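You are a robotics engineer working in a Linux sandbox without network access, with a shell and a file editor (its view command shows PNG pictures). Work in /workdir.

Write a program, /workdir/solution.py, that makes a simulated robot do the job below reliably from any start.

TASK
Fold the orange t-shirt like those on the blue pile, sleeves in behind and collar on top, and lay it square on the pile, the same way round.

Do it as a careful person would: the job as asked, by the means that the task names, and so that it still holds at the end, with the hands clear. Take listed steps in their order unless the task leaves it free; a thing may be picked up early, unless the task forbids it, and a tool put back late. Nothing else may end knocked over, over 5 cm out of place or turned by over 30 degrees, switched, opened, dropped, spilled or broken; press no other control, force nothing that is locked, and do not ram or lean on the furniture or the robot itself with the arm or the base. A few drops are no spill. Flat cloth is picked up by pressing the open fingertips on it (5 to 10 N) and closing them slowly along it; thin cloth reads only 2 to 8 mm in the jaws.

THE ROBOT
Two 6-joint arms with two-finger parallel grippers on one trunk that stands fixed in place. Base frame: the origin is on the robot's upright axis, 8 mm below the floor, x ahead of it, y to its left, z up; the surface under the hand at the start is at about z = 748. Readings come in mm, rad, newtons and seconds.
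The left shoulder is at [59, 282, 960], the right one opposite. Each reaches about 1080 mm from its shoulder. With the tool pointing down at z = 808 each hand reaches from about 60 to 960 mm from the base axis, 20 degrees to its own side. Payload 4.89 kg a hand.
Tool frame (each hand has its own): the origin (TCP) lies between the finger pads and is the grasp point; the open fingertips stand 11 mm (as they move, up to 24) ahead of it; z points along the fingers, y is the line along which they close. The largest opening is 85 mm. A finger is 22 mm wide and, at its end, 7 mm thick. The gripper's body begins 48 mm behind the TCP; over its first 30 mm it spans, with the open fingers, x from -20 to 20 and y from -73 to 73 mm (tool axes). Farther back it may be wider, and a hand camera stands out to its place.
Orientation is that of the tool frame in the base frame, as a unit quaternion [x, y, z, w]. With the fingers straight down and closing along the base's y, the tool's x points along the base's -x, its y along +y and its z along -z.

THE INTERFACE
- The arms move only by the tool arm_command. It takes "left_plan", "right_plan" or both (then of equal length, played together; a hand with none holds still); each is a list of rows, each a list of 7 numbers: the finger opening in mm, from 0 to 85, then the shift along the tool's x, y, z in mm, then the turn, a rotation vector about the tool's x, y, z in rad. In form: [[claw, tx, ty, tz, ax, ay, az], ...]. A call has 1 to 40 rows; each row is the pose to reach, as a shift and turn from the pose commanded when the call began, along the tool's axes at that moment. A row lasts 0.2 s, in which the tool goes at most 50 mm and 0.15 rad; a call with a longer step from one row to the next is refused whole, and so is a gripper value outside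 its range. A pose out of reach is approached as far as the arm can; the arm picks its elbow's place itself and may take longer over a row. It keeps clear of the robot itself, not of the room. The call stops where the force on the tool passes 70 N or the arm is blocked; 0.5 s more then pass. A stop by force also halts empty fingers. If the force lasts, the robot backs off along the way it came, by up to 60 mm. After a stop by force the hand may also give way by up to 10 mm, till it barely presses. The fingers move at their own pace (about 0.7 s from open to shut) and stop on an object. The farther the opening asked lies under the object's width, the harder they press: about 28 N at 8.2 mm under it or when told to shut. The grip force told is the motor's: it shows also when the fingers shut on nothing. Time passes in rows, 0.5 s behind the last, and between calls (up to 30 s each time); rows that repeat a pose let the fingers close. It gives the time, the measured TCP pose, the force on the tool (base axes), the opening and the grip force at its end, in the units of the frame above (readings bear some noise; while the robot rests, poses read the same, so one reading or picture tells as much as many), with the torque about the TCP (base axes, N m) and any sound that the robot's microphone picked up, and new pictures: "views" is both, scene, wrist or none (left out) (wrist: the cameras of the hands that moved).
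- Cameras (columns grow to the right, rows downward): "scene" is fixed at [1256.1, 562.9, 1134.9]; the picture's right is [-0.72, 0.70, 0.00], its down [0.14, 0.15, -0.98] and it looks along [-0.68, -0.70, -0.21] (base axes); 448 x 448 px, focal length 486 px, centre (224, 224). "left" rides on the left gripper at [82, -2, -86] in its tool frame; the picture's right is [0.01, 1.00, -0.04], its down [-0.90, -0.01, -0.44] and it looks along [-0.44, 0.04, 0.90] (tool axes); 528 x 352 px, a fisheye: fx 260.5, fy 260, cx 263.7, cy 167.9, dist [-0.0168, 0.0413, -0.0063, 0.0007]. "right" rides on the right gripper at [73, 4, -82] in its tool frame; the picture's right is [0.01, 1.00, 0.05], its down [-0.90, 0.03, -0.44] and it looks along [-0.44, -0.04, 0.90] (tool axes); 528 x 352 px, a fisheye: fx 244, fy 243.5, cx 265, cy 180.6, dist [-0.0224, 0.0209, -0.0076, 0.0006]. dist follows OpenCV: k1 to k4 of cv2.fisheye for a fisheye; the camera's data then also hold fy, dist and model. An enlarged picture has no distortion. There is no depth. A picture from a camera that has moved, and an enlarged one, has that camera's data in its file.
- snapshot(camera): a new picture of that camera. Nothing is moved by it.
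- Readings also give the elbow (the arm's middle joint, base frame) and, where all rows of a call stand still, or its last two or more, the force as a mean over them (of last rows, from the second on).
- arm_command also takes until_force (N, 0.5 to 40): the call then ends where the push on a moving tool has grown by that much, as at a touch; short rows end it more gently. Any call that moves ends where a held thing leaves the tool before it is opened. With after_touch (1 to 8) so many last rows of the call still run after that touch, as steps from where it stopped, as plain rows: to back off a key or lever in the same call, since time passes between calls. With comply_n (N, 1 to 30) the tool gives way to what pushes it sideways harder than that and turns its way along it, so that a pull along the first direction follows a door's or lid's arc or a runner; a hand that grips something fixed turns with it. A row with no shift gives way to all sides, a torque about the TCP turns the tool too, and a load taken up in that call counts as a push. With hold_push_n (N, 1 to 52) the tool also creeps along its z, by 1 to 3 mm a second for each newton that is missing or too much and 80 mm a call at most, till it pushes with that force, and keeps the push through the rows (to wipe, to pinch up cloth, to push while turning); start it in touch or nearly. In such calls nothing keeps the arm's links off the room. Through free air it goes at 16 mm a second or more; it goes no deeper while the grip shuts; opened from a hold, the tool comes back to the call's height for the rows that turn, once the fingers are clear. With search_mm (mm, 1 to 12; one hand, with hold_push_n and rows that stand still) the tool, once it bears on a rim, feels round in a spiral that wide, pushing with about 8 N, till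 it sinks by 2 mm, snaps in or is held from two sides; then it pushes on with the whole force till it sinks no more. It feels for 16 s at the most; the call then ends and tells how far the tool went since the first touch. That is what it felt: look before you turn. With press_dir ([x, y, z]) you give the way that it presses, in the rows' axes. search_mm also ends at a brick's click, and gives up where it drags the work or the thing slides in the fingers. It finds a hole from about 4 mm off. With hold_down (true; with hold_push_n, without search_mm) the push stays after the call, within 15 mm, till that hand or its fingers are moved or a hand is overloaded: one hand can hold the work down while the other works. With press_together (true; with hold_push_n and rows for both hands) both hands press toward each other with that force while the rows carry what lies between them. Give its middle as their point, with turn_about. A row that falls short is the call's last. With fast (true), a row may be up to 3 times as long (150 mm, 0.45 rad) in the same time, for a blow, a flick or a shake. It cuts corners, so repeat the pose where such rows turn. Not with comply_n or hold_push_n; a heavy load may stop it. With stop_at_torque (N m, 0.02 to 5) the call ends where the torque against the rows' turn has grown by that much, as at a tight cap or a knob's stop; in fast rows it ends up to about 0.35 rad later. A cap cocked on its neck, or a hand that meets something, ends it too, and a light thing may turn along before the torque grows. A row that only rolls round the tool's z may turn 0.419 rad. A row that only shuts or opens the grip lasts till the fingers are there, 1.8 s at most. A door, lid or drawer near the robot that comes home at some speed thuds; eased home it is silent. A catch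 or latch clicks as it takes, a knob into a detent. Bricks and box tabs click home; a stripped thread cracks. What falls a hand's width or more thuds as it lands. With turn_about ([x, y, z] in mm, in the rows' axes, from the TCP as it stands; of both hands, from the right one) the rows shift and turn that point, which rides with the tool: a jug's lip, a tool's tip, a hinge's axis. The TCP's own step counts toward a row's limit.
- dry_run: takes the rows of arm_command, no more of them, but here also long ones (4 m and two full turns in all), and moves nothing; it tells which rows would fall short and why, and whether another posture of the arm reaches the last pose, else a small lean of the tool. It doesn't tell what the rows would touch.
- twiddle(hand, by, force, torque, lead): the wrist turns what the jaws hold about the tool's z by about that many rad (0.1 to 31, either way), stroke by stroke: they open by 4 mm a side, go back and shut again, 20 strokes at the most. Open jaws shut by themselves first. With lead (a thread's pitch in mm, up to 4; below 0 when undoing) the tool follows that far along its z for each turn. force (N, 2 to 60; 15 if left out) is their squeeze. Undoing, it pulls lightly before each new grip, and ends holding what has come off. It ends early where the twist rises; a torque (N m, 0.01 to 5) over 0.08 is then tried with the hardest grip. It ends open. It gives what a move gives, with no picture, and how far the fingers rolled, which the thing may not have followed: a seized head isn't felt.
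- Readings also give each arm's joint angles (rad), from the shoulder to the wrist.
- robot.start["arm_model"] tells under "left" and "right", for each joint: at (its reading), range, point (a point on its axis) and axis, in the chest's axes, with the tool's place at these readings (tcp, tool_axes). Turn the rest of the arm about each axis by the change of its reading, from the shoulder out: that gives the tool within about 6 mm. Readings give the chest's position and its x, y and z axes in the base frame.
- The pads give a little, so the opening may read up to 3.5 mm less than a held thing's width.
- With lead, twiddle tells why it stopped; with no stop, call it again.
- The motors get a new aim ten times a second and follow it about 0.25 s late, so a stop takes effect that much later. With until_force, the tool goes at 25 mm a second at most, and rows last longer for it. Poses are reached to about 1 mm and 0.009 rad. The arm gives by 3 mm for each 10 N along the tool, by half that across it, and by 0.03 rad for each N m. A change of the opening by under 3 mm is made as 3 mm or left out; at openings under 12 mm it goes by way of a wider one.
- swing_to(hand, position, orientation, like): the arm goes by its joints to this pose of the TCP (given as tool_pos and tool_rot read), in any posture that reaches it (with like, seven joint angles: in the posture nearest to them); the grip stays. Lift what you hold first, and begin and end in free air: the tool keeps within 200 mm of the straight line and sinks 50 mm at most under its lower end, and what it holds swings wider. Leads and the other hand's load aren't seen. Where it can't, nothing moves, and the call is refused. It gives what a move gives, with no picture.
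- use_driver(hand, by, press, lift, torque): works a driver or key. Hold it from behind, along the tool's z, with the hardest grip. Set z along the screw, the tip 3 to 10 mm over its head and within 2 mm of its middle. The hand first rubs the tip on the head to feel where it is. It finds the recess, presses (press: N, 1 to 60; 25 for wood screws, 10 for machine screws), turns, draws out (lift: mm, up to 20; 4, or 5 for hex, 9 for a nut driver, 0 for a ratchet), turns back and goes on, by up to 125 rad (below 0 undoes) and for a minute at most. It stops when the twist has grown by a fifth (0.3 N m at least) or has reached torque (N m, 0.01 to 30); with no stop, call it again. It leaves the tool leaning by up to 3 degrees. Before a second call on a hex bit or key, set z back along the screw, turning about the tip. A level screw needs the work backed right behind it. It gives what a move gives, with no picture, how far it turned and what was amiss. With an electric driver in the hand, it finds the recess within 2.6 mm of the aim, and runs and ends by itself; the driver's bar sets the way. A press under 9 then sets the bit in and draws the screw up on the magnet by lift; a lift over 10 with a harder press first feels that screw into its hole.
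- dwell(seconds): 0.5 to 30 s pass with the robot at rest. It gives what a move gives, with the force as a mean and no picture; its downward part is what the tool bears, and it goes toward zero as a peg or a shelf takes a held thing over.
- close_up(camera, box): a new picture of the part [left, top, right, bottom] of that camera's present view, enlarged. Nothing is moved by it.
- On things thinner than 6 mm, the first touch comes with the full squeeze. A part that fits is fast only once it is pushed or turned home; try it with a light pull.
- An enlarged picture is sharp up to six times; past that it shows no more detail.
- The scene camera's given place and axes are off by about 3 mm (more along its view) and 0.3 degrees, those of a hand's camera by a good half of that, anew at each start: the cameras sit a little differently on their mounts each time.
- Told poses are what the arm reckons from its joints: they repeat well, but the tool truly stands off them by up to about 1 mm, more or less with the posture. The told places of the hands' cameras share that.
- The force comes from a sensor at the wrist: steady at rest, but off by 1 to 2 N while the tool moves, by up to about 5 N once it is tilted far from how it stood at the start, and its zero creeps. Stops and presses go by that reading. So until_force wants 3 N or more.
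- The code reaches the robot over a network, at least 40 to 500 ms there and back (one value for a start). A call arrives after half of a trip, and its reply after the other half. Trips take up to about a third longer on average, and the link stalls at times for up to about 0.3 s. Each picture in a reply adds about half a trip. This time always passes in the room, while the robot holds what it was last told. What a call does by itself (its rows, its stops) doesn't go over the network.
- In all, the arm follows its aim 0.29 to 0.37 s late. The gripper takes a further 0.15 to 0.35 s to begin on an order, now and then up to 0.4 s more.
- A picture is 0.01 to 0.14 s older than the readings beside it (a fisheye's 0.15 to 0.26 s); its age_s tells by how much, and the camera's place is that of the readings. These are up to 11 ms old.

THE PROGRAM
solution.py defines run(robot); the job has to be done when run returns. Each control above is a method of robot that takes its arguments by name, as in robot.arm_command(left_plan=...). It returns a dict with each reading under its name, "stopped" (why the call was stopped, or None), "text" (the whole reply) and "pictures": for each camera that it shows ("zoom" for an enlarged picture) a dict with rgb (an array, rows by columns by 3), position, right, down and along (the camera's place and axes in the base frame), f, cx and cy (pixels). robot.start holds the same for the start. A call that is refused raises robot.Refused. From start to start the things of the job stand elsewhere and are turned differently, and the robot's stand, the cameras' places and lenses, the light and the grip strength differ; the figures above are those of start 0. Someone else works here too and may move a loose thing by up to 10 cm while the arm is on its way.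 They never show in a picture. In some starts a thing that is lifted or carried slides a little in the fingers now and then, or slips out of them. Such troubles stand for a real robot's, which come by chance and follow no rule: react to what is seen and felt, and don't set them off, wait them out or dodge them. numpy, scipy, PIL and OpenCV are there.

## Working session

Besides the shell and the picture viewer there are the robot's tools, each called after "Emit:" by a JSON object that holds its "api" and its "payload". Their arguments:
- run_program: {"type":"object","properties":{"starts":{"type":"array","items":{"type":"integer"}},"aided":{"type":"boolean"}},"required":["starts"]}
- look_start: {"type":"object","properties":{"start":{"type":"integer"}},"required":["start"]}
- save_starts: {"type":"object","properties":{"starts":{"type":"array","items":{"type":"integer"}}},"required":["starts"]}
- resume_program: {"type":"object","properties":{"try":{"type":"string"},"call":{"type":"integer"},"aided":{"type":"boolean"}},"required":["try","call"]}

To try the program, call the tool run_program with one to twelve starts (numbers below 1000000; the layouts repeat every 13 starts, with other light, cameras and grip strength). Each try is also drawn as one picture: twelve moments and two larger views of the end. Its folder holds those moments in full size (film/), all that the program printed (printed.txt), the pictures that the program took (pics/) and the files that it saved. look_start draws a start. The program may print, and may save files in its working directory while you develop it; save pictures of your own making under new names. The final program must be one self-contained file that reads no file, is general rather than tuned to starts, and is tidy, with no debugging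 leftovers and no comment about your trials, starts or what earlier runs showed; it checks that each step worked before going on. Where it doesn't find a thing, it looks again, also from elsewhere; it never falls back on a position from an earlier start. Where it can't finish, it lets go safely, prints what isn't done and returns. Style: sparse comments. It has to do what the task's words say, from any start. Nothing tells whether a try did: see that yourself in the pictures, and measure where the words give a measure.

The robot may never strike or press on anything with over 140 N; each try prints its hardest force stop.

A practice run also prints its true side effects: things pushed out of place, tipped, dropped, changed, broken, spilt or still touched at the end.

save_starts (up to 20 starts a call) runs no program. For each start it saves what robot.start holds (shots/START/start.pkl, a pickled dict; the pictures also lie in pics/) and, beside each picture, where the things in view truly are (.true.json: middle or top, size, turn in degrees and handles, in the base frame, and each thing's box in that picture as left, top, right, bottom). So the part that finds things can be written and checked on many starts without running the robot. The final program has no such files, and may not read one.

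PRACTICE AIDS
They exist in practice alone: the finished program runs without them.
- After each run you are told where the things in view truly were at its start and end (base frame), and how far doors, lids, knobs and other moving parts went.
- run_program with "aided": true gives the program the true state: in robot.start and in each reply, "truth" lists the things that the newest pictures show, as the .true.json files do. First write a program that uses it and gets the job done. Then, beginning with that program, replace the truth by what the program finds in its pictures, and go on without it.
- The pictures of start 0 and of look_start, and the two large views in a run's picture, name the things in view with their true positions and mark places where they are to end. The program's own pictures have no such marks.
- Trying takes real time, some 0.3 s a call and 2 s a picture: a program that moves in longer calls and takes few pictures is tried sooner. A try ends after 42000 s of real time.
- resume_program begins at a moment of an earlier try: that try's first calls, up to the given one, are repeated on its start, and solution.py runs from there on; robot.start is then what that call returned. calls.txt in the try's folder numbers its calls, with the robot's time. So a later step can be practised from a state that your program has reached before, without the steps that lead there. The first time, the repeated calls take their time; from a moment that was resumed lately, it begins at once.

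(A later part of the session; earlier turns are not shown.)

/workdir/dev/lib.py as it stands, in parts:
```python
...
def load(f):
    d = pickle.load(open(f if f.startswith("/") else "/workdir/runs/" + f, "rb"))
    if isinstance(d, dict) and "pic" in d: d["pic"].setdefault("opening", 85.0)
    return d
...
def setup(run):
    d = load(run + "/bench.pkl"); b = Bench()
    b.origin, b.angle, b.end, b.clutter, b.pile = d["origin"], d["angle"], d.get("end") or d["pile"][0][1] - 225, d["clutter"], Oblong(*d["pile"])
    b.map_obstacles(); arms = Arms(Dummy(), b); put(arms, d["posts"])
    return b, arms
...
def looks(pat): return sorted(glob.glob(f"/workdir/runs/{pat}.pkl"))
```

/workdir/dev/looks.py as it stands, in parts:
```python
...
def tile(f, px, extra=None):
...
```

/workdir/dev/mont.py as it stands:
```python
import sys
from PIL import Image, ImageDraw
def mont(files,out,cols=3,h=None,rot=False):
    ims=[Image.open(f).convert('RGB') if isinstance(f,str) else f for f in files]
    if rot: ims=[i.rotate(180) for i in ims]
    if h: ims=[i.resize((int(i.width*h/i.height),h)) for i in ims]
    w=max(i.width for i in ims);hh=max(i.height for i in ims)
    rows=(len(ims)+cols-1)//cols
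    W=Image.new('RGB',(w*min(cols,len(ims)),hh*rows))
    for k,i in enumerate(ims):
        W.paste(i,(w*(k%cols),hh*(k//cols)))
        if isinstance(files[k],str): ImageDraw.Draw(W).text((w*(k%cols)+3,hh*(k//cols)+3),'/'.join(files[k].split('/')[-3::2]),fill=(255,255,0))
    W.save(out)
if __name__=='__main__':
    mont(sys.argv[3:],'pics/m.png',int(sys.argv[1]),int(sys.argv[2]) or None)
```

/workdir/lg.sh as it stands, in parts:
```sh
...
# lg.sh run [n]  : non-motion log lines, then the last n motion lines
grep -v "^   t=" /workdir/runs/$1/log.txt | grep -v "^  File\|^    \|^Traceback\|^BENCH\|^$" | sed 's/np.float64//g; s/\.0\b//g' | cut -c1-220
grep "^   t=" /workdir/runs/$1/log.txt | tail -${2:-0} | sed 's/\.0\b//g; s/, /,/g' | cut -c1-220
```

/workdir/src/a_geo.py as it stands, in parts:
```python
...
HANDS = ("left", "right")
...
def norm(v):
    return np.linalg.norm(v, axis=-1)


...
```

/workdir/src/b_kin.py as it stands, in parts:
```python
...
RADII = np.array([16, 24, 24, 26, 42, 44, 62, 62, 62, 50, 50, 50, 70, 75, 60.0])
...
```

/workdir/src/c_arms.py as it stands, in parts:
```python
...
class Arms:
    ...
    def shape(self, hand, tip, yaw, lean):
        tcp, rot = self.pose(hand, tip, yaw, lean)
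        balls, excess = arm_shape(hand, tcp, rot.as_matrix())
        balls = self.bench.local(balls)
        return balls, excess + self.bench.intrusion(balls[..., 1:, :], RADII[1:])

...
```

View /workdir/pics/m.png

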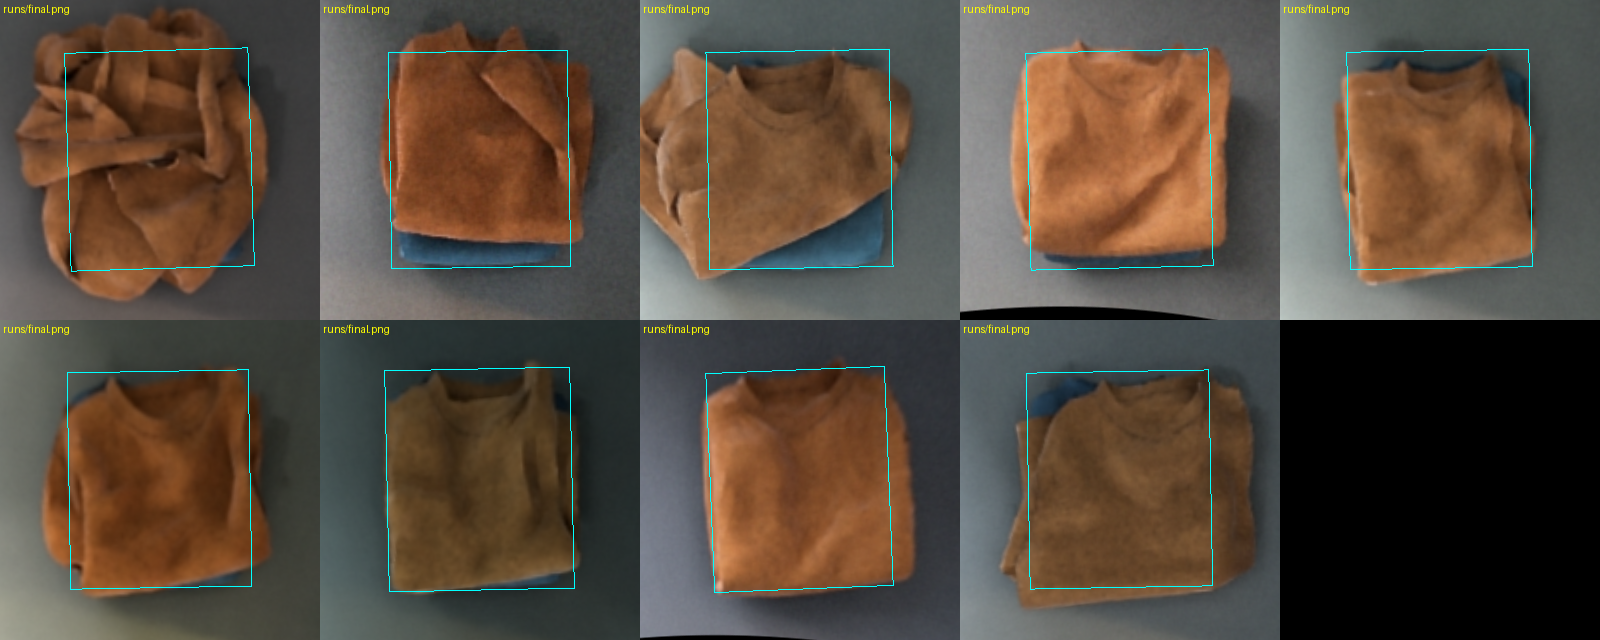

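```bash
cd /workdir && python3 dev/looks.py 8 240 '032_start4,032_start5,032_start8,032_start7' 2 - && echo ok; for n in 4 5 8 7; do ls runs/032_start$n/look*.pkl | wc -l; done
```

```text
ok
9
9
11
11
```

View /workdir/pics/m.png

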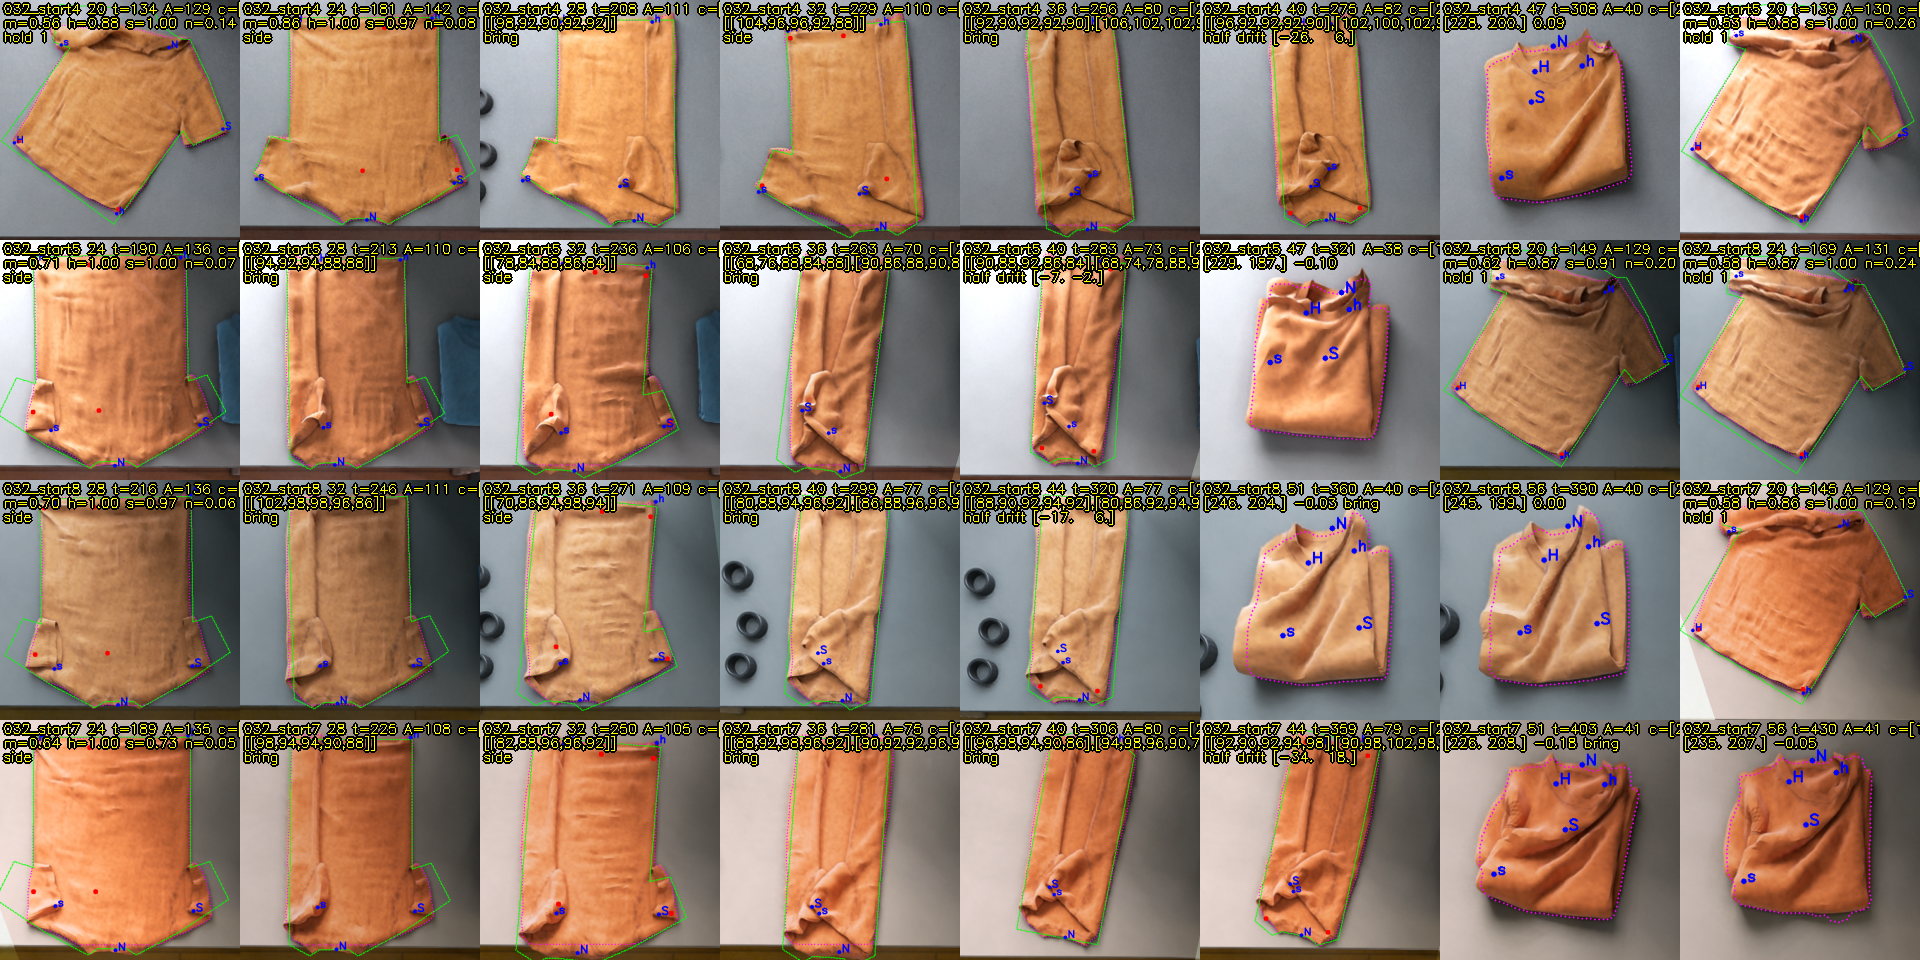

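```bash
cd /workdir && for n in 0 1 2 3 9 10; do ls runs/032_start$n/look*.pkl | wc -l; done; python3 dev/looks.py 8 240 '032_start0,032_start1,032_start3,032_start10' 2 - && echo ok
```

```text
21
11
39
10
15
9
ok
```

View /workdir/pics/m.png

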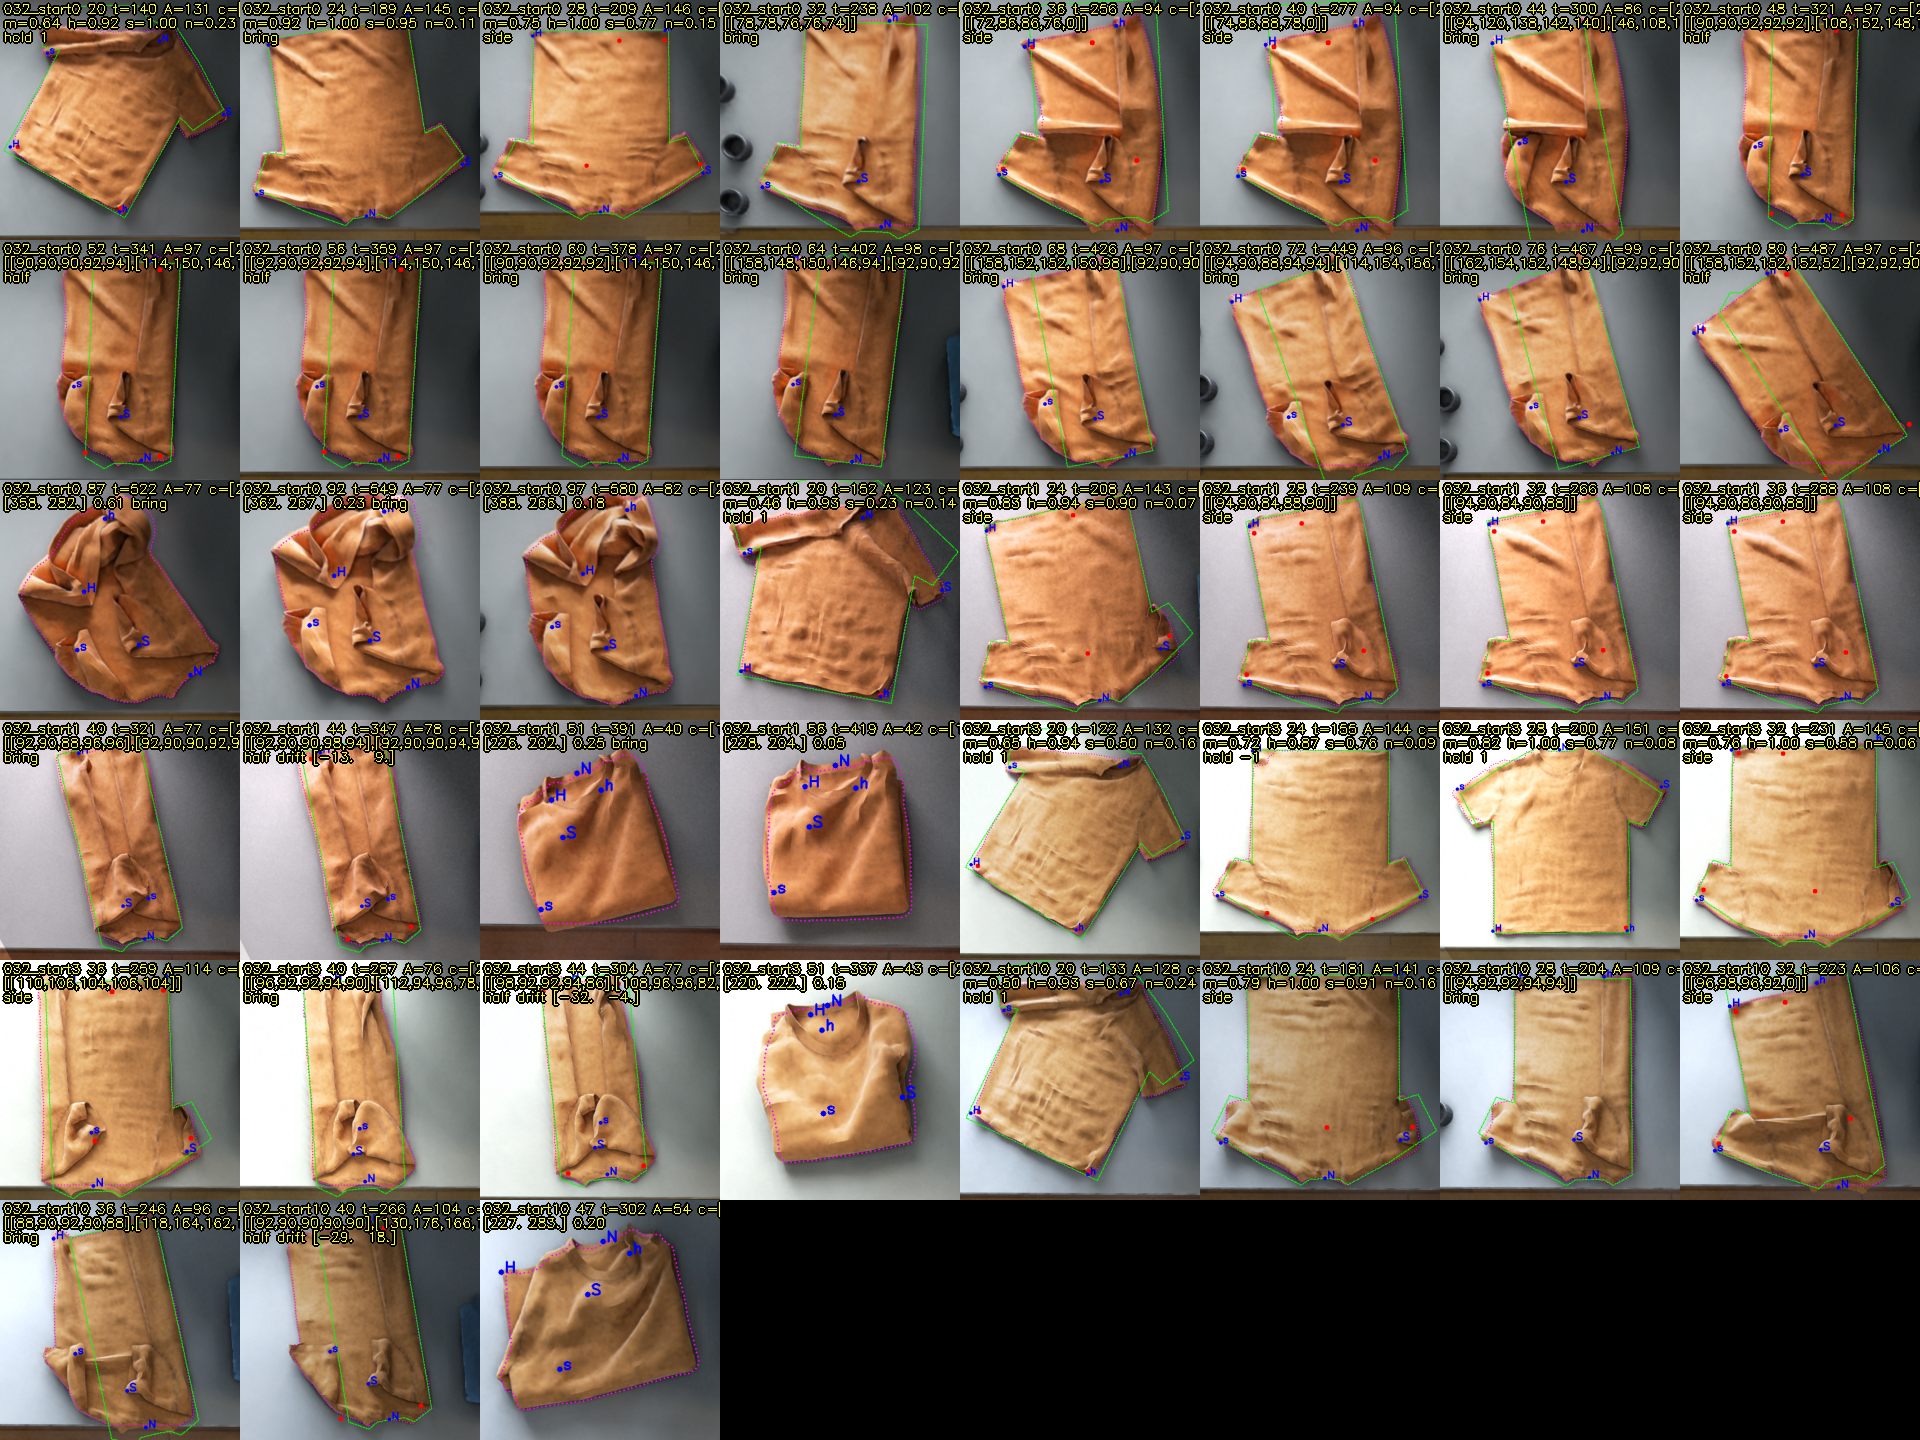

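```bash
cd /workdir && python3 dev/looks.py 9 210 '032_start2,032_start9' 2 16 && echo ok; for n in 0 2 10; do grep -A1 -B1 SETBACK runs/032_start$n/log.txt | sed 's/np.float64//g; s/\.0\b//g; s/, /,/g' | cut -c1-330; done
```

```text
ok
   t=292 real=3029 n=11 l: [122.6,89.6,105.6] y=0.07 ln=[0.13,-0.04] e=0.9 F=[0.6,0.9,-0.3] o=1.5 r: [357.5,105.4,43.4] y=0.07 ln=[0.26,0.08] e=1.3 F=[0,-0.2,-0.1] o=1.5 
   SETBACK a pose is out of reach ['left hand out of reach,approached as far as the arm can: row 1 (row 1: the arm would meet the other arm; short by 14 mm and 0.035 rad)']
   t=293.8 real=3086 n=10 l: [123,88.1,105.7] y=0.07 ln=[0.14,-0.04] e=0 F=[1.6,-0.2,-0.2] o=1.5 r: [358.2,99.8,42.7] y=0.07 ln=[0.26,0.08] e=0 F=[-0.6,-0.1,0.3] o=1.5 
MARK side
   SETBACK a pose is out of reach ['left hand out of reach,approached as far as the arm can: row 25 (row 25: the arm would meet the other arm; short by 6 mm and 0.035 rad)']
   t=256.9 real=2650 n=31 l: [433.5,186.1,104.7] y=-2.84 ln=[0,0] e=0 F=[-0.7,-0.5,0.1] o=26.4 r: [144,240.4,99.8] y=-0.12 ln=[0.53,-0.04] e=0 F=[1.2,0.6,-0.8] o=25.7 
   t=235.5 real=2464 n=1 l: [90,189.3,0.5] y=0.19 ln=[0.14,-0.1] e=1.1 F=[0.8,0.5,3.7] o=2.3 r: [357,154.3,0.5] y=0.19 ln=[0.49,-0.03] e=2.1 F=[-2,0.3,0.9] o=2.7 
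   SETBACK a pose is out of reach ['left hand out of reach,approached as far as the arm can: row 11 (row 11: the arm would meet the other arm; short by 18 mm and 0.052 rad)']
   t=238.4 real=2552 n=11 l: [111.7,75.6,107.1] y=0.19 ln=[0.21,-0.07] e=0 F=[1,0.7,-0.3] o=2.3 r: [366.8,106.9,42.7] y=0.19 ln=[0.37,0.13] e=0 F=[-1.1,0.5,0.2] o=2.3 
```

View /workdir/pics/m.png

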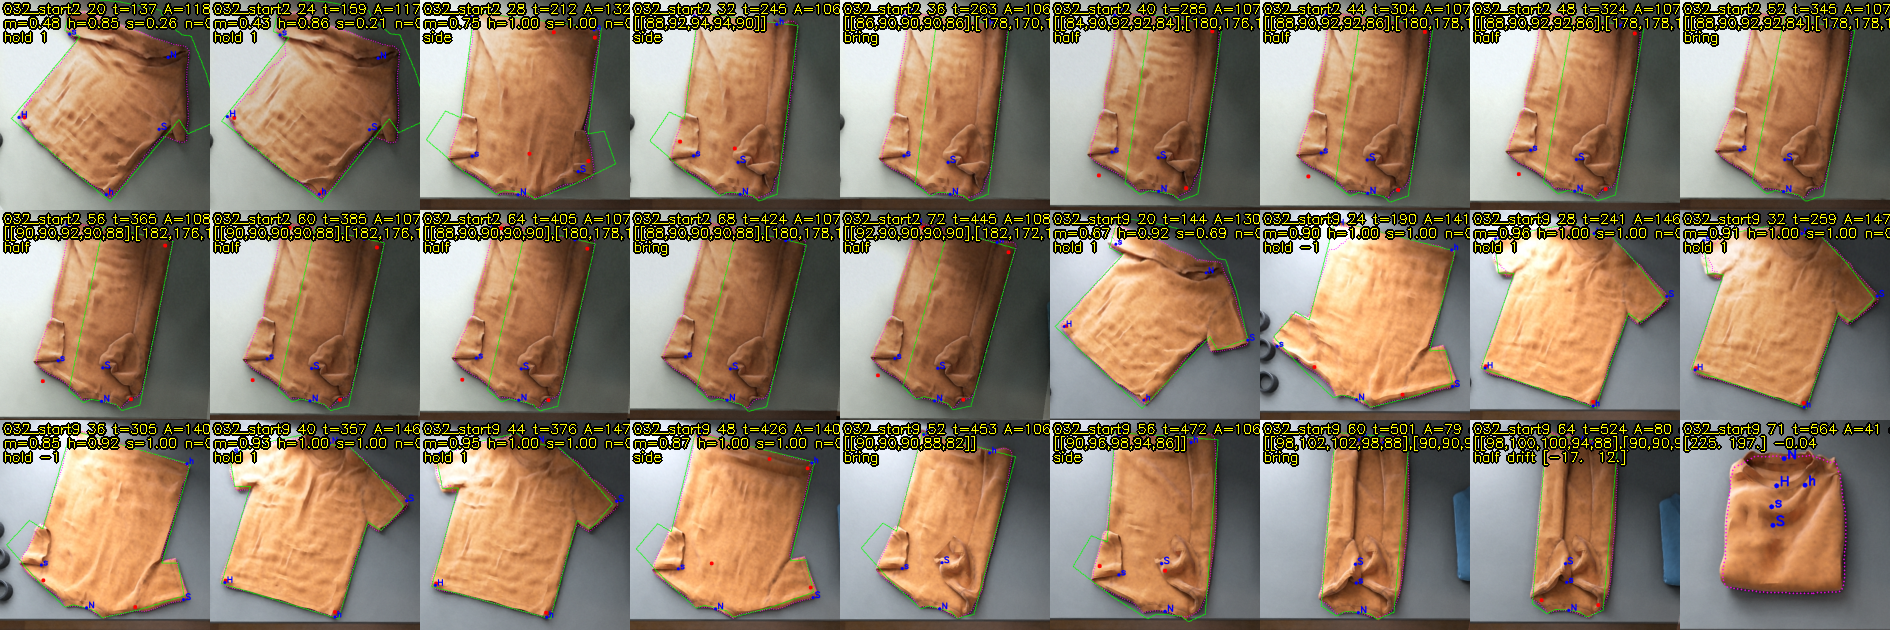

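```bash
cd /workdir && for n in 4 8 9; do echo == $n; awk '/MARK half/{f=1} f{print; c++} c>12{exit}' runs/032_start$n/log.txt | sed 's/np.float64//g; s/\.0\b//g; s/, /,/g; s/real=[0-9]* //; s/ e=[0-9.]*//g' | cut -c1-230; done; grep -h "LOOK" runs/032_start{4,5,7,8,9}/log.txt | awk '{print $2,$6,$8}' | tr '\n' ';'; ls runs/032_start4/k_*; python3 dev/mont.py 4 330 runs/032_start{4,8,9}/k_*{top_left,top_right,top_scene,packet_scene}.png
```

```text
== 4
MARK half
   t=284.6 n=22 l: [51,76.5,0.5] y=1.64 ln=[0.15,0.01] F=[-0.1,-0.7,2] o=45.9 r: [62,-72.1,0.5] y=1.64 ln=[0.15,0.01] F=[0.4,-1.1,4.1] o=46.2 
   t=286.4 n=1 l: [51,76.5,0.5] y=1.64 ln=[0.15,0.01] F=[-0.1,-0.6,6.5] o=2.4 r: [62,-72.1,0.5] y=1.64 ln=[0.15,0.01] F=[1.1,-0.9,6.7] o=4.4 
   t=289.9 n=14 l: [81.6,78.8,160.5] y=1.64 ln=[0.13,-0.06] F=[-0.7,-0.8,0.7] o=2.4 r: [92.7,-69.8,160.5] y=1.64 ln=[0,0] F=[-0.3,-1,-0.1] o=4.4 
MARK drift [-26.   6.]
PEEK top [('orange t',[142,8,45],924),('folded b',[194,-333,31],''),('folded b',[205,-340,9],'')]
   t=294.1 n=14 l: [303.2,89.2,22] y=1.64 ln=[0.26,-0.08] F=[-1,-1.5,0.7] o=2.4 r: [314.2,-59.4,22] y=1.64 ln=[0,0] F=[0.2,-0.6,1.7] o=4.4 
   t=295.6 n=1 l: [303.2,89.2,22] y=1.64 ln=[0.26,-0.08] F=[-0.5,-1.9,0.7] o=26.5 r: [314.2,-59.4,22] y=1.64 ln=[0,0] F=[0.2,-0.7,1.5] o=26.5 
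   t=297.4 n=5 l: [328,90.8,112] y=1.64 ln=[0.37,-0.12] F=[-1.3,-2.4,0.7] o=26.5 r: [338.8,-57.4,111.6] y=1.64 ln=[0,0] F=[-0.1,-0.5,0.3] o=26.5 
   t=301.9 n=18 l: [-223.5,597.6,329.6] y=0.63 ln=[-0,0] F=[0,0.1,0.4] o=26.5 r: [202.5,-339.1,400.4] y=-0.00 ln=[0.01,-0] F=[0,-0.3,-0.7] o=85.3 
   t=308 n=15 l: [40.3,150.3,530.4] y=0.00 ln=[0.26,-0] F=[-0.1,-1.5,0.6] o=85.3 r: [40,-150.4,530.3] y=-0.00 ln=[0.26,-0] F=[0.5,-1.4,1.1] o=85.3 
LOOK 47 area 40467 open 0.28 top 54 lane 56 [[313,38,10],[320,-30,7],[269,42,10],[161,85,9],[348,11,1]]
MARK [228. 200.] 0.09
== 8
MARK half
   t=331.5 n=22 l: [58.4,284.6,0.5] y=-1.66 ln=[0.15,-0.01] F=[0.1,0.1,4] o=46.4 r: [48.6,164,0.5] y=1.48 ln=[0.15,-0.01] F=[-0.6,-0.6,2.3] o=46 
   t=335 n=1 l: [58.4,284.6,0.5] y=-1.66 ln=[0.15,-0.01] F=[1.2,-0.5,7.5] o=2 r: [48.6,164,0.5] y=1.48 ln=[0.15,-0.01] F=[1.1,-0.4,3.5] o=3.5 
   t=338.8 n=14 l: [89.5,281.7,160.9] y=-1.66 ln=[0,0] F=[0.1,0,0.6] o=2 r: [79.7,161.1,160.9] y=1.48 ln=[0.13,0.05] F=[-0.6,-0.3,-0.9] o=3.5 
MARK drift [-17.   6.]
PEEK top [('orange t',[138,211,41],914)]
   t=345.8 n=14 l: [301.4,256.2,22] y=-1.66 ln=[0,0] F=[0.1,0.4,0.4] o=2 r: [291.6,135.6,22] y=1.48 ln=[0.38,0.1] F=[-0.9,-0.6,0.7] o=3.5 
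   t=347.6 n=1 l: [301.4,256.2,22] y=-1.66 ln=[0,0] F=[0.3,0.4,0.6] o=26 r: [291.6,135.6,22] y=1.48 ln=[0.38,0.1] F=[-0.8,0.1,-0.7] o=25.5 
   t=349.9 n=5 l: [326,253.8,111.7] y=-1.67 ln=[0,0] F=[-0.2,0.5,-0.2] o=26 r: [317.2,133.8,112.5] y=1.48 ln=[0.48,0.13] F=[-0.7,0.3,-1.2] o=25.5 
   t=353.9 n=15 l: [-85.2,548.7,329.8] y=0.33 ln=[0,-0] F=[0.3,0.1,-0.1] o=26 r: [173.6,-324.9,399.9] y=-0.00 ln=[0.06,0] F=[0.4,-0.2,-0.2] o=85.1 
   t=360.2 n=12 l: [40.2,150.3,529.9] y=-0.00 ln=[0.26,0] F=[0.7,-0.8,0.8] o=85.1 r: [40.2,-150,529.8] y=-0.00 ln=[0.26,-0] F=[-0.3,0,-0.9] o=85.1 
LOOK 51 area 39912 open 0.26 top 58 lane 62 [[300,223,10],[316,157,6],[207,150,8],[197,258,7],[348,189,1]]
MARK [246. 204.] -0.03
== 9
MARK half
   t=534.4 n=22 l: [56.7,40.6,0.5] y=-1.64 ln=[0.15,-0.01] F=[-0.3,0.2,2.1] o=46.3 r: [44.6,-98.9,0.5] y=1.50 ln=[0.15,-0.01] F=[-0.1,0.6,4.4] o=46.3 
   t=538.2 n=1 l: [56.7,40.6,0.5] y=-1.64 ln=[0.15,-0.01] F=[1.3,1,7] o=3.1 r: [44.6,-98.9,0.5] y=1.50 ln=[0.15,-0.01] F=[1.5,1.6,6.5] o=5.2 
   t=542.3 n=16 l: [29,42.7,161.8] y=-1.64 ln=[0,0] F=[0.1,-0.6,-0.4] o=3.1 r: [16.9,-96.8,161.8] y=1.50 ln=[0.14,0.01] F=[0,0.1,0.2] o=3.9 
MARK drift [-17.  12.]
PEEK top [('orange t',[72,-37,50],910),('folded b',[196,-338,31],''),('folded b',[206,-346,10],'')]
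   t=547.4 n=14 l: [241.7,14.7,22] y=-1.64 ln=[0,0] F=[0.4,0.4,0.7] o=3.1 r: [229.5,-124.8,22] y=1.50 ln=[0.5,0.03] F=[-0.2,1.3,1.7] o=3.9 
   t=548.8 n=1 l: [241.7,14.7,22] y=-1.64 ln=[0,0] F=[0.4,0.1,0] o=26 r: [229.5,-124.8,22] y=1.50 ln=[0.5,0.03] F=[0.3,1.2,2] o=26 
   t=550.6 n=5 l: [266.3,12.6,111.7] y=-1.65 ln=[-0,0] F=[-0.1,0.5,-0.8] o=26 r: [254.5,-126.8,111.5] y=1.50 ln=[0.6,0.03] F=[0.5,1,0.9] o=26 
   t=556 n=22 l: [139.3,-238.3,399.9] y=-0.00 ln=[0.11,0] F=[-0.1,0.3,-0.3] o=85.3 r: [-482.1,-539.6,329.5] y=-1.06 ln=[0,0] F=[-0.4,0.6,0.5] o=26 
   t=563.5 n=15 l: [40.2,150,529.8] y=-0.00 ln=[0.27,-0] F=[0,0.6,-0.1] o=85.3 r: [10.1,-149.9,529.6] y=-0.00 ln=[0.29,-0] F=[0.1,0.6,0.9] o=85.3 
LOOK 71 area 40883 open 0.27 top 42 lane 48 [[237,-37,10],[237,-83,8],[173,-31,7],[202,-29,17],[281,-49,16]]
MARK [225. 197.] -0.04
12 0.24 72;16 0.26 68;20 0.84 30;24 0.96 27;28 0.75 30;32 0.75 29;36 0.55 39;40 0.54 38;47 0.28 54;12 0.24 72;16 0.25 59;20 0.85 25;24 0.91 21;28 0.74 48;32 0.72 47;36 0.49 49;40 0.49 49;47 0.26 38;12 0.24 72;16 0.25 65;20 0.84 24;24 0.9 21;28 0.72 44;32 0.72 43;36 0.52 42;40 0.53 42;44 0.52 41;51 0.28 47;56 0.27 45;12 0.24 72;16 0.25 54;20 0.85 25;24 0.86 24;28 0.91 22;32 0.74 33;36 0.72 33;40 0.51 38;44 0.51 39;51 0.26 58;56 0.27 49;12 0.24 73;16 0.26 69;20 0.85 21;24 0.96 26;28 0.97 25;32 0.97 25;36 0.94 26;40 0.95 32;44 0.97 30;48 0.94 22;52 0.72 39;56 0.71 39;60 0.53 58;64 0.54 58;71 0.27 42;runs/032_start4/k_0289_top_left.png
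runs/032_start4/k_0289_top_right.png
runs/032_start4/k_0289_top_scene.png
runs/032_start4/k_0308_packet_scene.png
runs/032_start4/k_0332_end_right.png
runs/032_start4/k_0332_end_scene.png
```

View /workdir/pics/m.png

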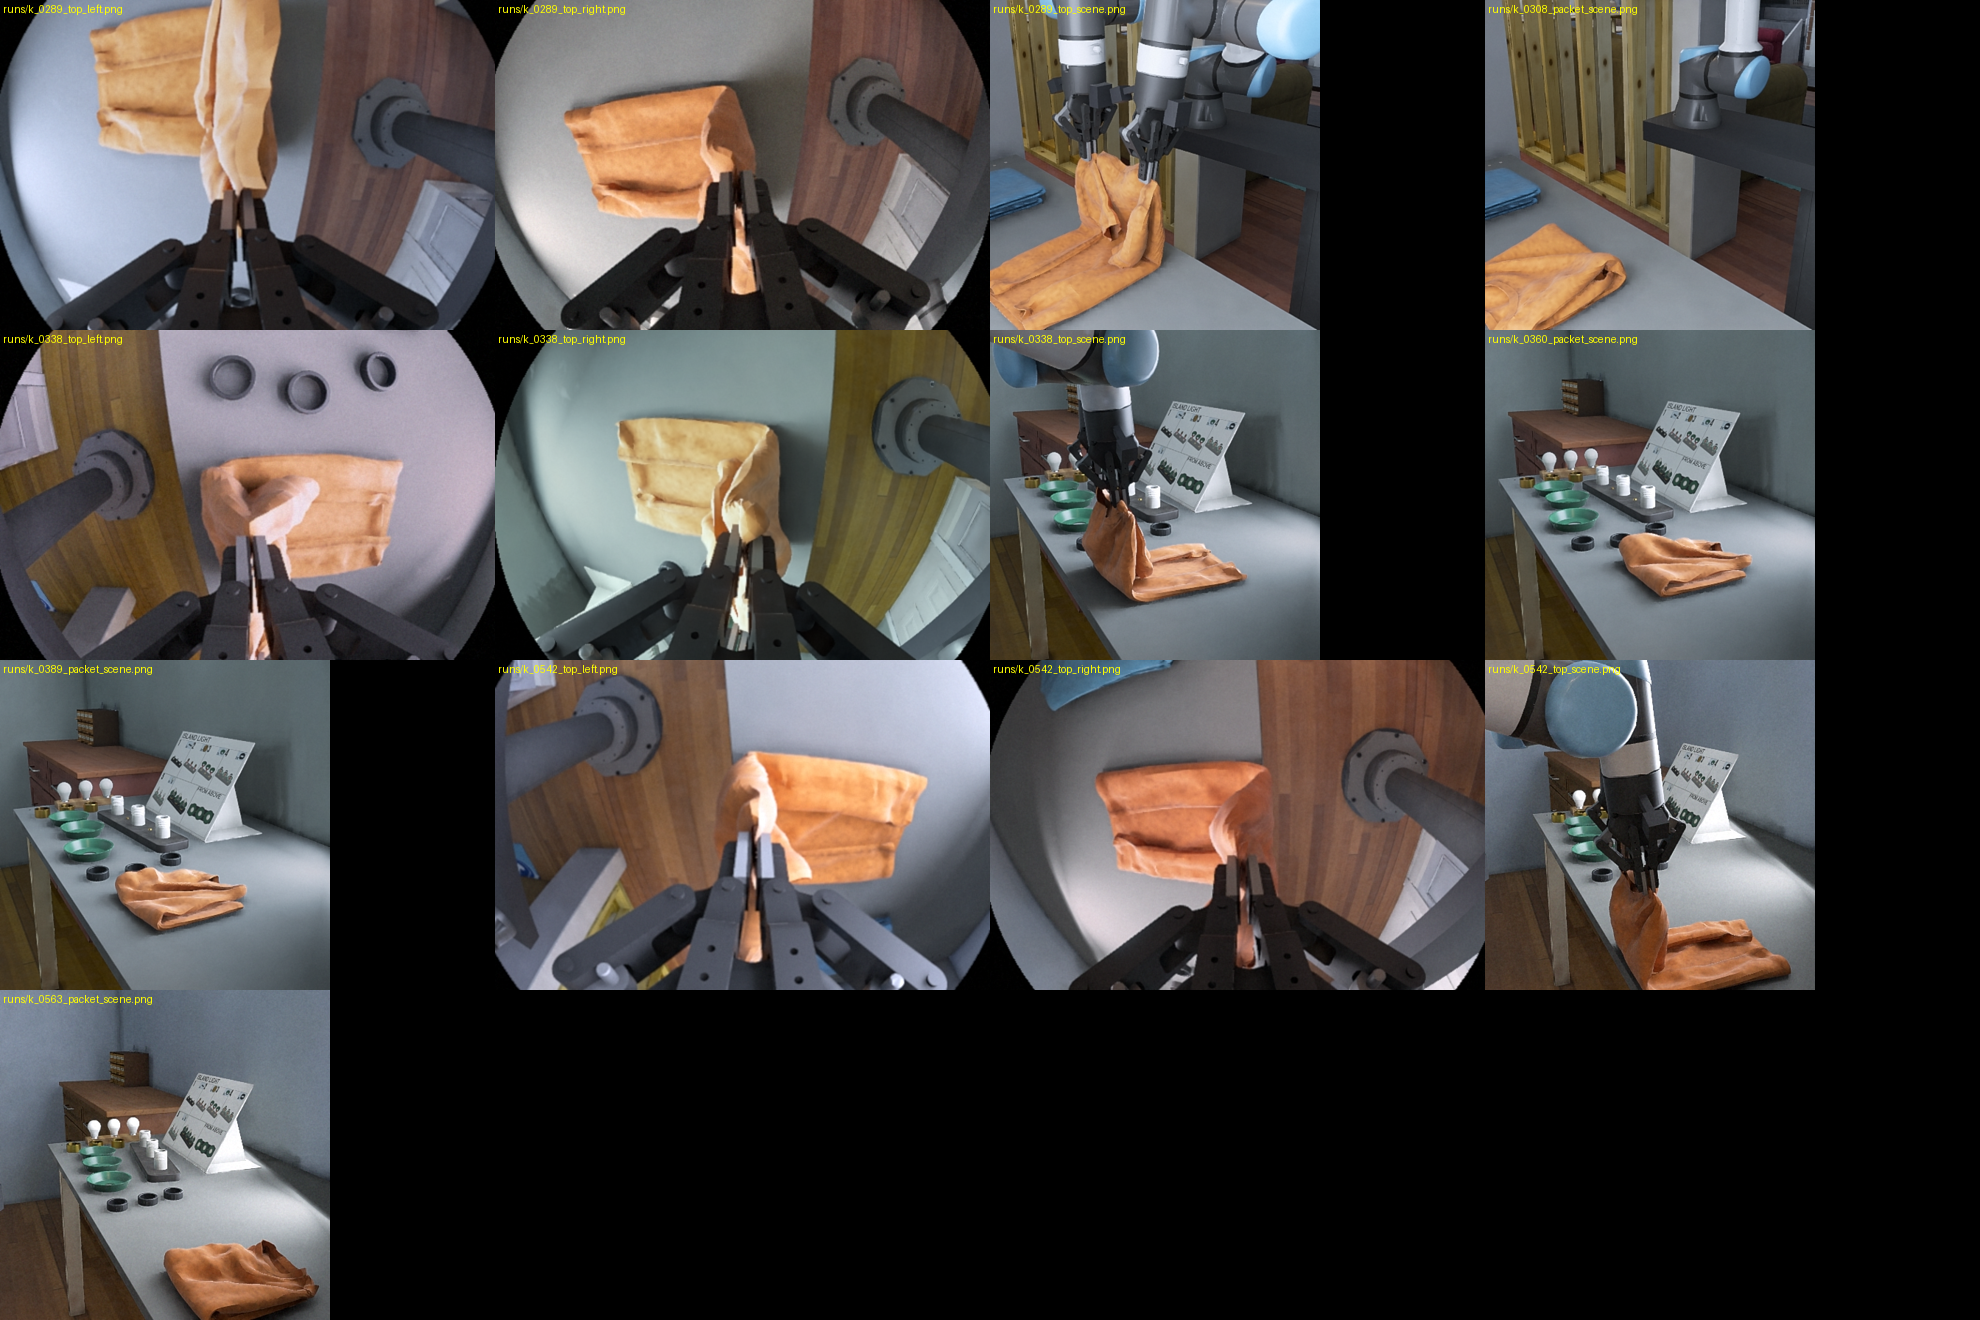

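```bash
cd /workdir && cat > /tmp/c.py <<'E'
exec(open('/workdir/dev/lib.py').read())
import re
names="tip f+ f- cam g1 g2 wrist knuck a fa1 fa2 fa3 b elbow up".split()
pat=re.compile(r"l: (\[.*?\]) y=(\S+) ln=(\[.*?\]).*r: (\[.*?\]) y=(\S+) ln=(\[.*?\])")
rows=[]
for d in sorted(glob.glob('/workdir/runs/0[123]*')):
    run=d.split('/')[-1]
    try: b,arms=setup(run); L=open(d+'/log.txt').read().split('\n')
    except Exception as e: continue
    on=False
    for k,l in enumerate(L):
        on|=l.startswith("BENCH")
        m=pat.search(l)
        if not m or not on: continue
        v=[eval(x) for x in m.groups()]
        B=[arms.shape(h,np.array(v[3*i],float),v[3*i+1],np.array(v[3*i+2],float))[0] for i,h in enumerate(HANDS)]
        gap=norm(B[0][:,None]-B[1])-RADII[:,None]-RADII
        o=np.argsort(gap.ravel())[:3]
        rows.append((gap.min(),"HIT" if "meet the other" in L[k-1] else "",run,l.split()[0],[f"{names[i//15]}-{names[i%15]}:{gap.ravel()[i]:.0f}" for i in o]))
rows.sort(key=lambda r:r[0]); last=None
for r in rows:
    if (r[1] or r[0]<8) and r[4]!=last: print(*r[1:])
    last=r[4]
E
python3 /tmp/c.py | head -50; python3 - <<'E'
import pickle
d=pickle.load(open('/workdir/runs/032_start4/p047_right_z.pkl','rb'))
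print([o for o in d['truth'] if 'shirt' in o['name']])
E
tail -45 runs/032_start4/calls.txt | cut -c1-70 | head -22; grep -n " 18[0-9]\.[0-9]" runs/032_start4/calls.txt | cut -c1-80
```

```text
 032_start8 t=331.5 ['wrist-wrist:-3', 'g2-g2:33', 'g1-g1:37']
 032_start2 t=334.7 ['cam-cam:-3', 'g1-cam:65', 'cam-g1:65']
 032_start4 t=284.6 ['cam-g1:-3', 'cam-g2:21', 'wrist-wrist:25']
 030_start29 t=291.4 ['wrist-wrist:-2', 'g2-g2:34', 'g1-g1:38']
 032_start0 t=330.2 ['cam-g1:-0', 'cam-g2:23', 'wrist-wrist:27']
 032_start0 t=296.6 ['g1-knuck:0', 'g2-knuck:13', 'f--knuck:19']
 032_start0 t=497.8 ['cam-wrist:0', 'cam-g2:39', 'tip-cam:50']
 032_start5 t=300.4 ['wrist-wrist:2', 'g1-g1:31', 'g2-g2:32']
 032_start3 t=242.5 ['fa2-wrist:2', 'elbow-knuck:26', 'fa1-wrist:38']
 031_start1 t=167.2 ['cam-f+:3', 'cam-g1:19', 'g1-f+:47']
 032_start2 t=340.9 ['cam-cam:3', 'g1-cam:71', 'cam-g1:71']
 032_start0 t=266.1 ['g2-knuck:3', 'wrist-knuck:14', 'g1-knuck:25']
 032_start0 t=292.0 ['g2-knuck:3', 'g1-knuck:10', 'wrist-knuck:29']
 032_start0 t=337.8 ['cam-g1:5', 'cam-g2:25', 'cam-f-:42']
 032_start2 t=700.4 ['cam-cam:5', 'g1-cam:73', 'cam-g1:73']
 032_start0 t=368.9 ['cam-g1:5', 'cam-g2:28', 'wrist-wrist:33']
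HIT 032_start10 t=238.4 ['g1-knuck:5', 'g2-knuck:18', 'f--knuck:25']
 032_start0 t=350.8 ['cam-g1:5', 'cam-g2:28', 'wrist-wrist:33']
 032_start4 t=289.9 ['cam-g1:6', 'cam-g2:23', 'cam-f+:42']
 019_start29 t=243.9 ['g2-knuck:6', 'g1-knuck:21', 'wrist-knuck:22']
 031_start1 t=175.1 ['cam-g2:6', 'cam-wrist:17', 'cam-g1:41']
 032_start0 t=286.2 ['g2-knuck:6', 'wrist-knuck:16', 'g1-knuck:27']
HIT 032_start0 t=293.8 ['g2-knuck:6', 'g1-knuck:11', 'wrist-knuck:32']
 032_start4 t=238.1 ['g1-knuck:8', 'g2-knuck:15', 'f--knuck:22']
HIT 032_start2 t=256.9 ['elbow-wrist:22', 'up-knuck:74', 'elbow-knuck:75']
[{'name': 'orange t-shirt', 'centre': [810.0, -161.0, 760.0], 'corners': [[909.0, -74.0, 754.0], [723.0, -65.0, 761.0], [728.0, -249.0, 768.0], [919.0, -246.0, 764.0]], 'top_z': 800.0, 'own_corners': [[897.0, -141.0, 756.0], [898.0, -209.0, 753.0], [854.0, -132.0, 756.0], [751.0, -79.0, 755.0]], 'lies_open': 0.28, 'neck': [930.0, -171.0, 747.0]}]
106 256.6 s snapshot
107 260.0 s dwell
108 260.0 s close_up
109 260.2 s close_up
110 266.2 s arm_command
111 268.8 s arm_command
112 270.9 s arm_command
113 274.7 s arm_command
114 274.8 s snapshot
115 274.8 s snapshot
116 278.2 s dwell
117 278.2 s close_up
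118 278.4 s close_up
119 284.6 s arm_command
120 286.4 s arm_command
121 289.9 s arm_command
122 290.0 s snapshot
123 290.1 s snapshot
124 290.3 s snapshot
125 290.4 s snapshot
126 290.4 s snapshot
127 294.1 s arm_command
71:71 181.3 s arm_command
72:72 181.4 s snapshot
73:73 181.4 s snapshot
74:74 184.8 s dwell
75:75 184.8 s close_up
76:76 184.9 s close_up
```

```bash
cd /workdir && for n in 1 3 4 5 7 8 9; do echo == $n; grep "^   t=" runs/032_start$n/log.txt | tail -6 | head -3 | sed 's/np.float64//g; s/\.0\b//g; s/, /,/g; s/real=[0-9]* //; s/ e=[0-9.]*//g' | python3 -c "
import sys,re
for l in sys.stdin:
    a,b=l.split(' r: '); a=a.split(' l: ')[1]
    print('  ',min(('l '+a,'r '+b.strip()),key=lambda s:float(s.split('o=')[1])))"; done; python3 - <<'E'
exec(open('/workdir/dev/looks.py').read().split('if __name__')[0])
ims=[]
for n in (1,3,7,9):
    f=sorted(glob.glob(f'/workdir/runs/032_start{n}/look*.pkl'))[-1]
    ims.append(tile(f,400))
for n in (1,3,7,9):
    f=[x for x in glob.glob(f'/workdir/runs/032_start{n}/k_*end_*') if 'scene' not in x][0]
    im=Image.open(f); ims.append(im.crop((164,40,364,240)).resize((400,400),Image.LANCZOS))
mont(ims,'/workdir/pics/m.png',4)
E
```

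```text
== 1
   r [148,-138.8,0.5] y=0.05 ln=[-0.01,0.28] F=[-0.6,2.2,9.8] o=6
   r [180.9,-248.8,136.4] y=0.02 ln=[0.21,-0.12] F=[1.1,0.6,-1.4] o=5.7
   r [184.1,-448.7,57.4] y=0.02 ln=[0.93,-0.38] F=[2.9,1.2,2.3] o=5.7
== 3
   r [249,-56.2,0.5] y=0.15 ln=[-0.04,0.28] F=[1,0.8,11.2] o=4
   r [194.7,-229.9,135.8] y=0.02 ln=[0,0] F=[0.1,-0.4,0.8] o=4
   r [198.4,-429.9,56.8] y=0.02 ln=[0.13,-0.04] F=[-0.9,-0.5,1.5] o=3.5
== 4
   r [244,-78.5,0.5] y=0.09 ln=[-0.03,0.28] F=[-0.9,-0.2,10.7] o=6.8
   r [181.7,-219.5,136.1] y=0.02 ln=[0,0] F=[0.3,-0.4,-0.7] o=5.1
   r [186.5,-419.5,57.1] y=0.02 ln=[0.13,-0.05] F=[0.5,0,1.6] o=5.1
== 5
   r [172,-139.4,0.5] y=-0.10 ln=[0.03,0.28] F=[1,0,9.3] o=4.4
   r [176.3,-281.3,135.8] y=0.02 ln=[0,0] F=[0.7,0.5,-0.3] o=4.4
   r [179.5,-481.3,56.8] y=0.02 ln=[0,0] F=[0.8,1.4,1.1] o=4.4
== 7
   r [181,-154.2,0.5] y=-0.05 ln=[0.02,0.28] F=[-1.4,1.2,9.5] o=7.5
   r [185,-263.9,135.4] y=0.02 ln=[0,0] F=[-0.1,0.9,-1.5] o=6.4
   r [188.4,-463.8,56.4] y=0.02 ln=[-0.05,-0.19] F=[0.1,1.5,-0.1] o=6.4
== 8
   r [190,125.4,0.5] y=0.00 ln=[-0,0.28] F=[0.2,1.8,10.1] o=4.4
   r [174.2,-205.2,136.2] y=0.02 ln=[0.14,-0.02] F=[-0.2,0.2,-1.1] o=4
   r [178.5,-405.1,57.2] y=0.02 ln=[0.13,-0.05] F=[-0.3,0.5,0.3] o=4
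== 9
   l [161,-133.9,0.5] y=-3.18 ln=[0.13,0.27] F=[-2.1,1.9,9.2] o=6.8
   l [174,-217,135.4] y=-3.10 ln=[0,0] F=[0.1,0.2,-0.6] o=6
   l [182.1,-416.8,56.4] y=-3.10 ln=[0.17,-0.21] F=[0.5,0.7,0.8] o=6
```

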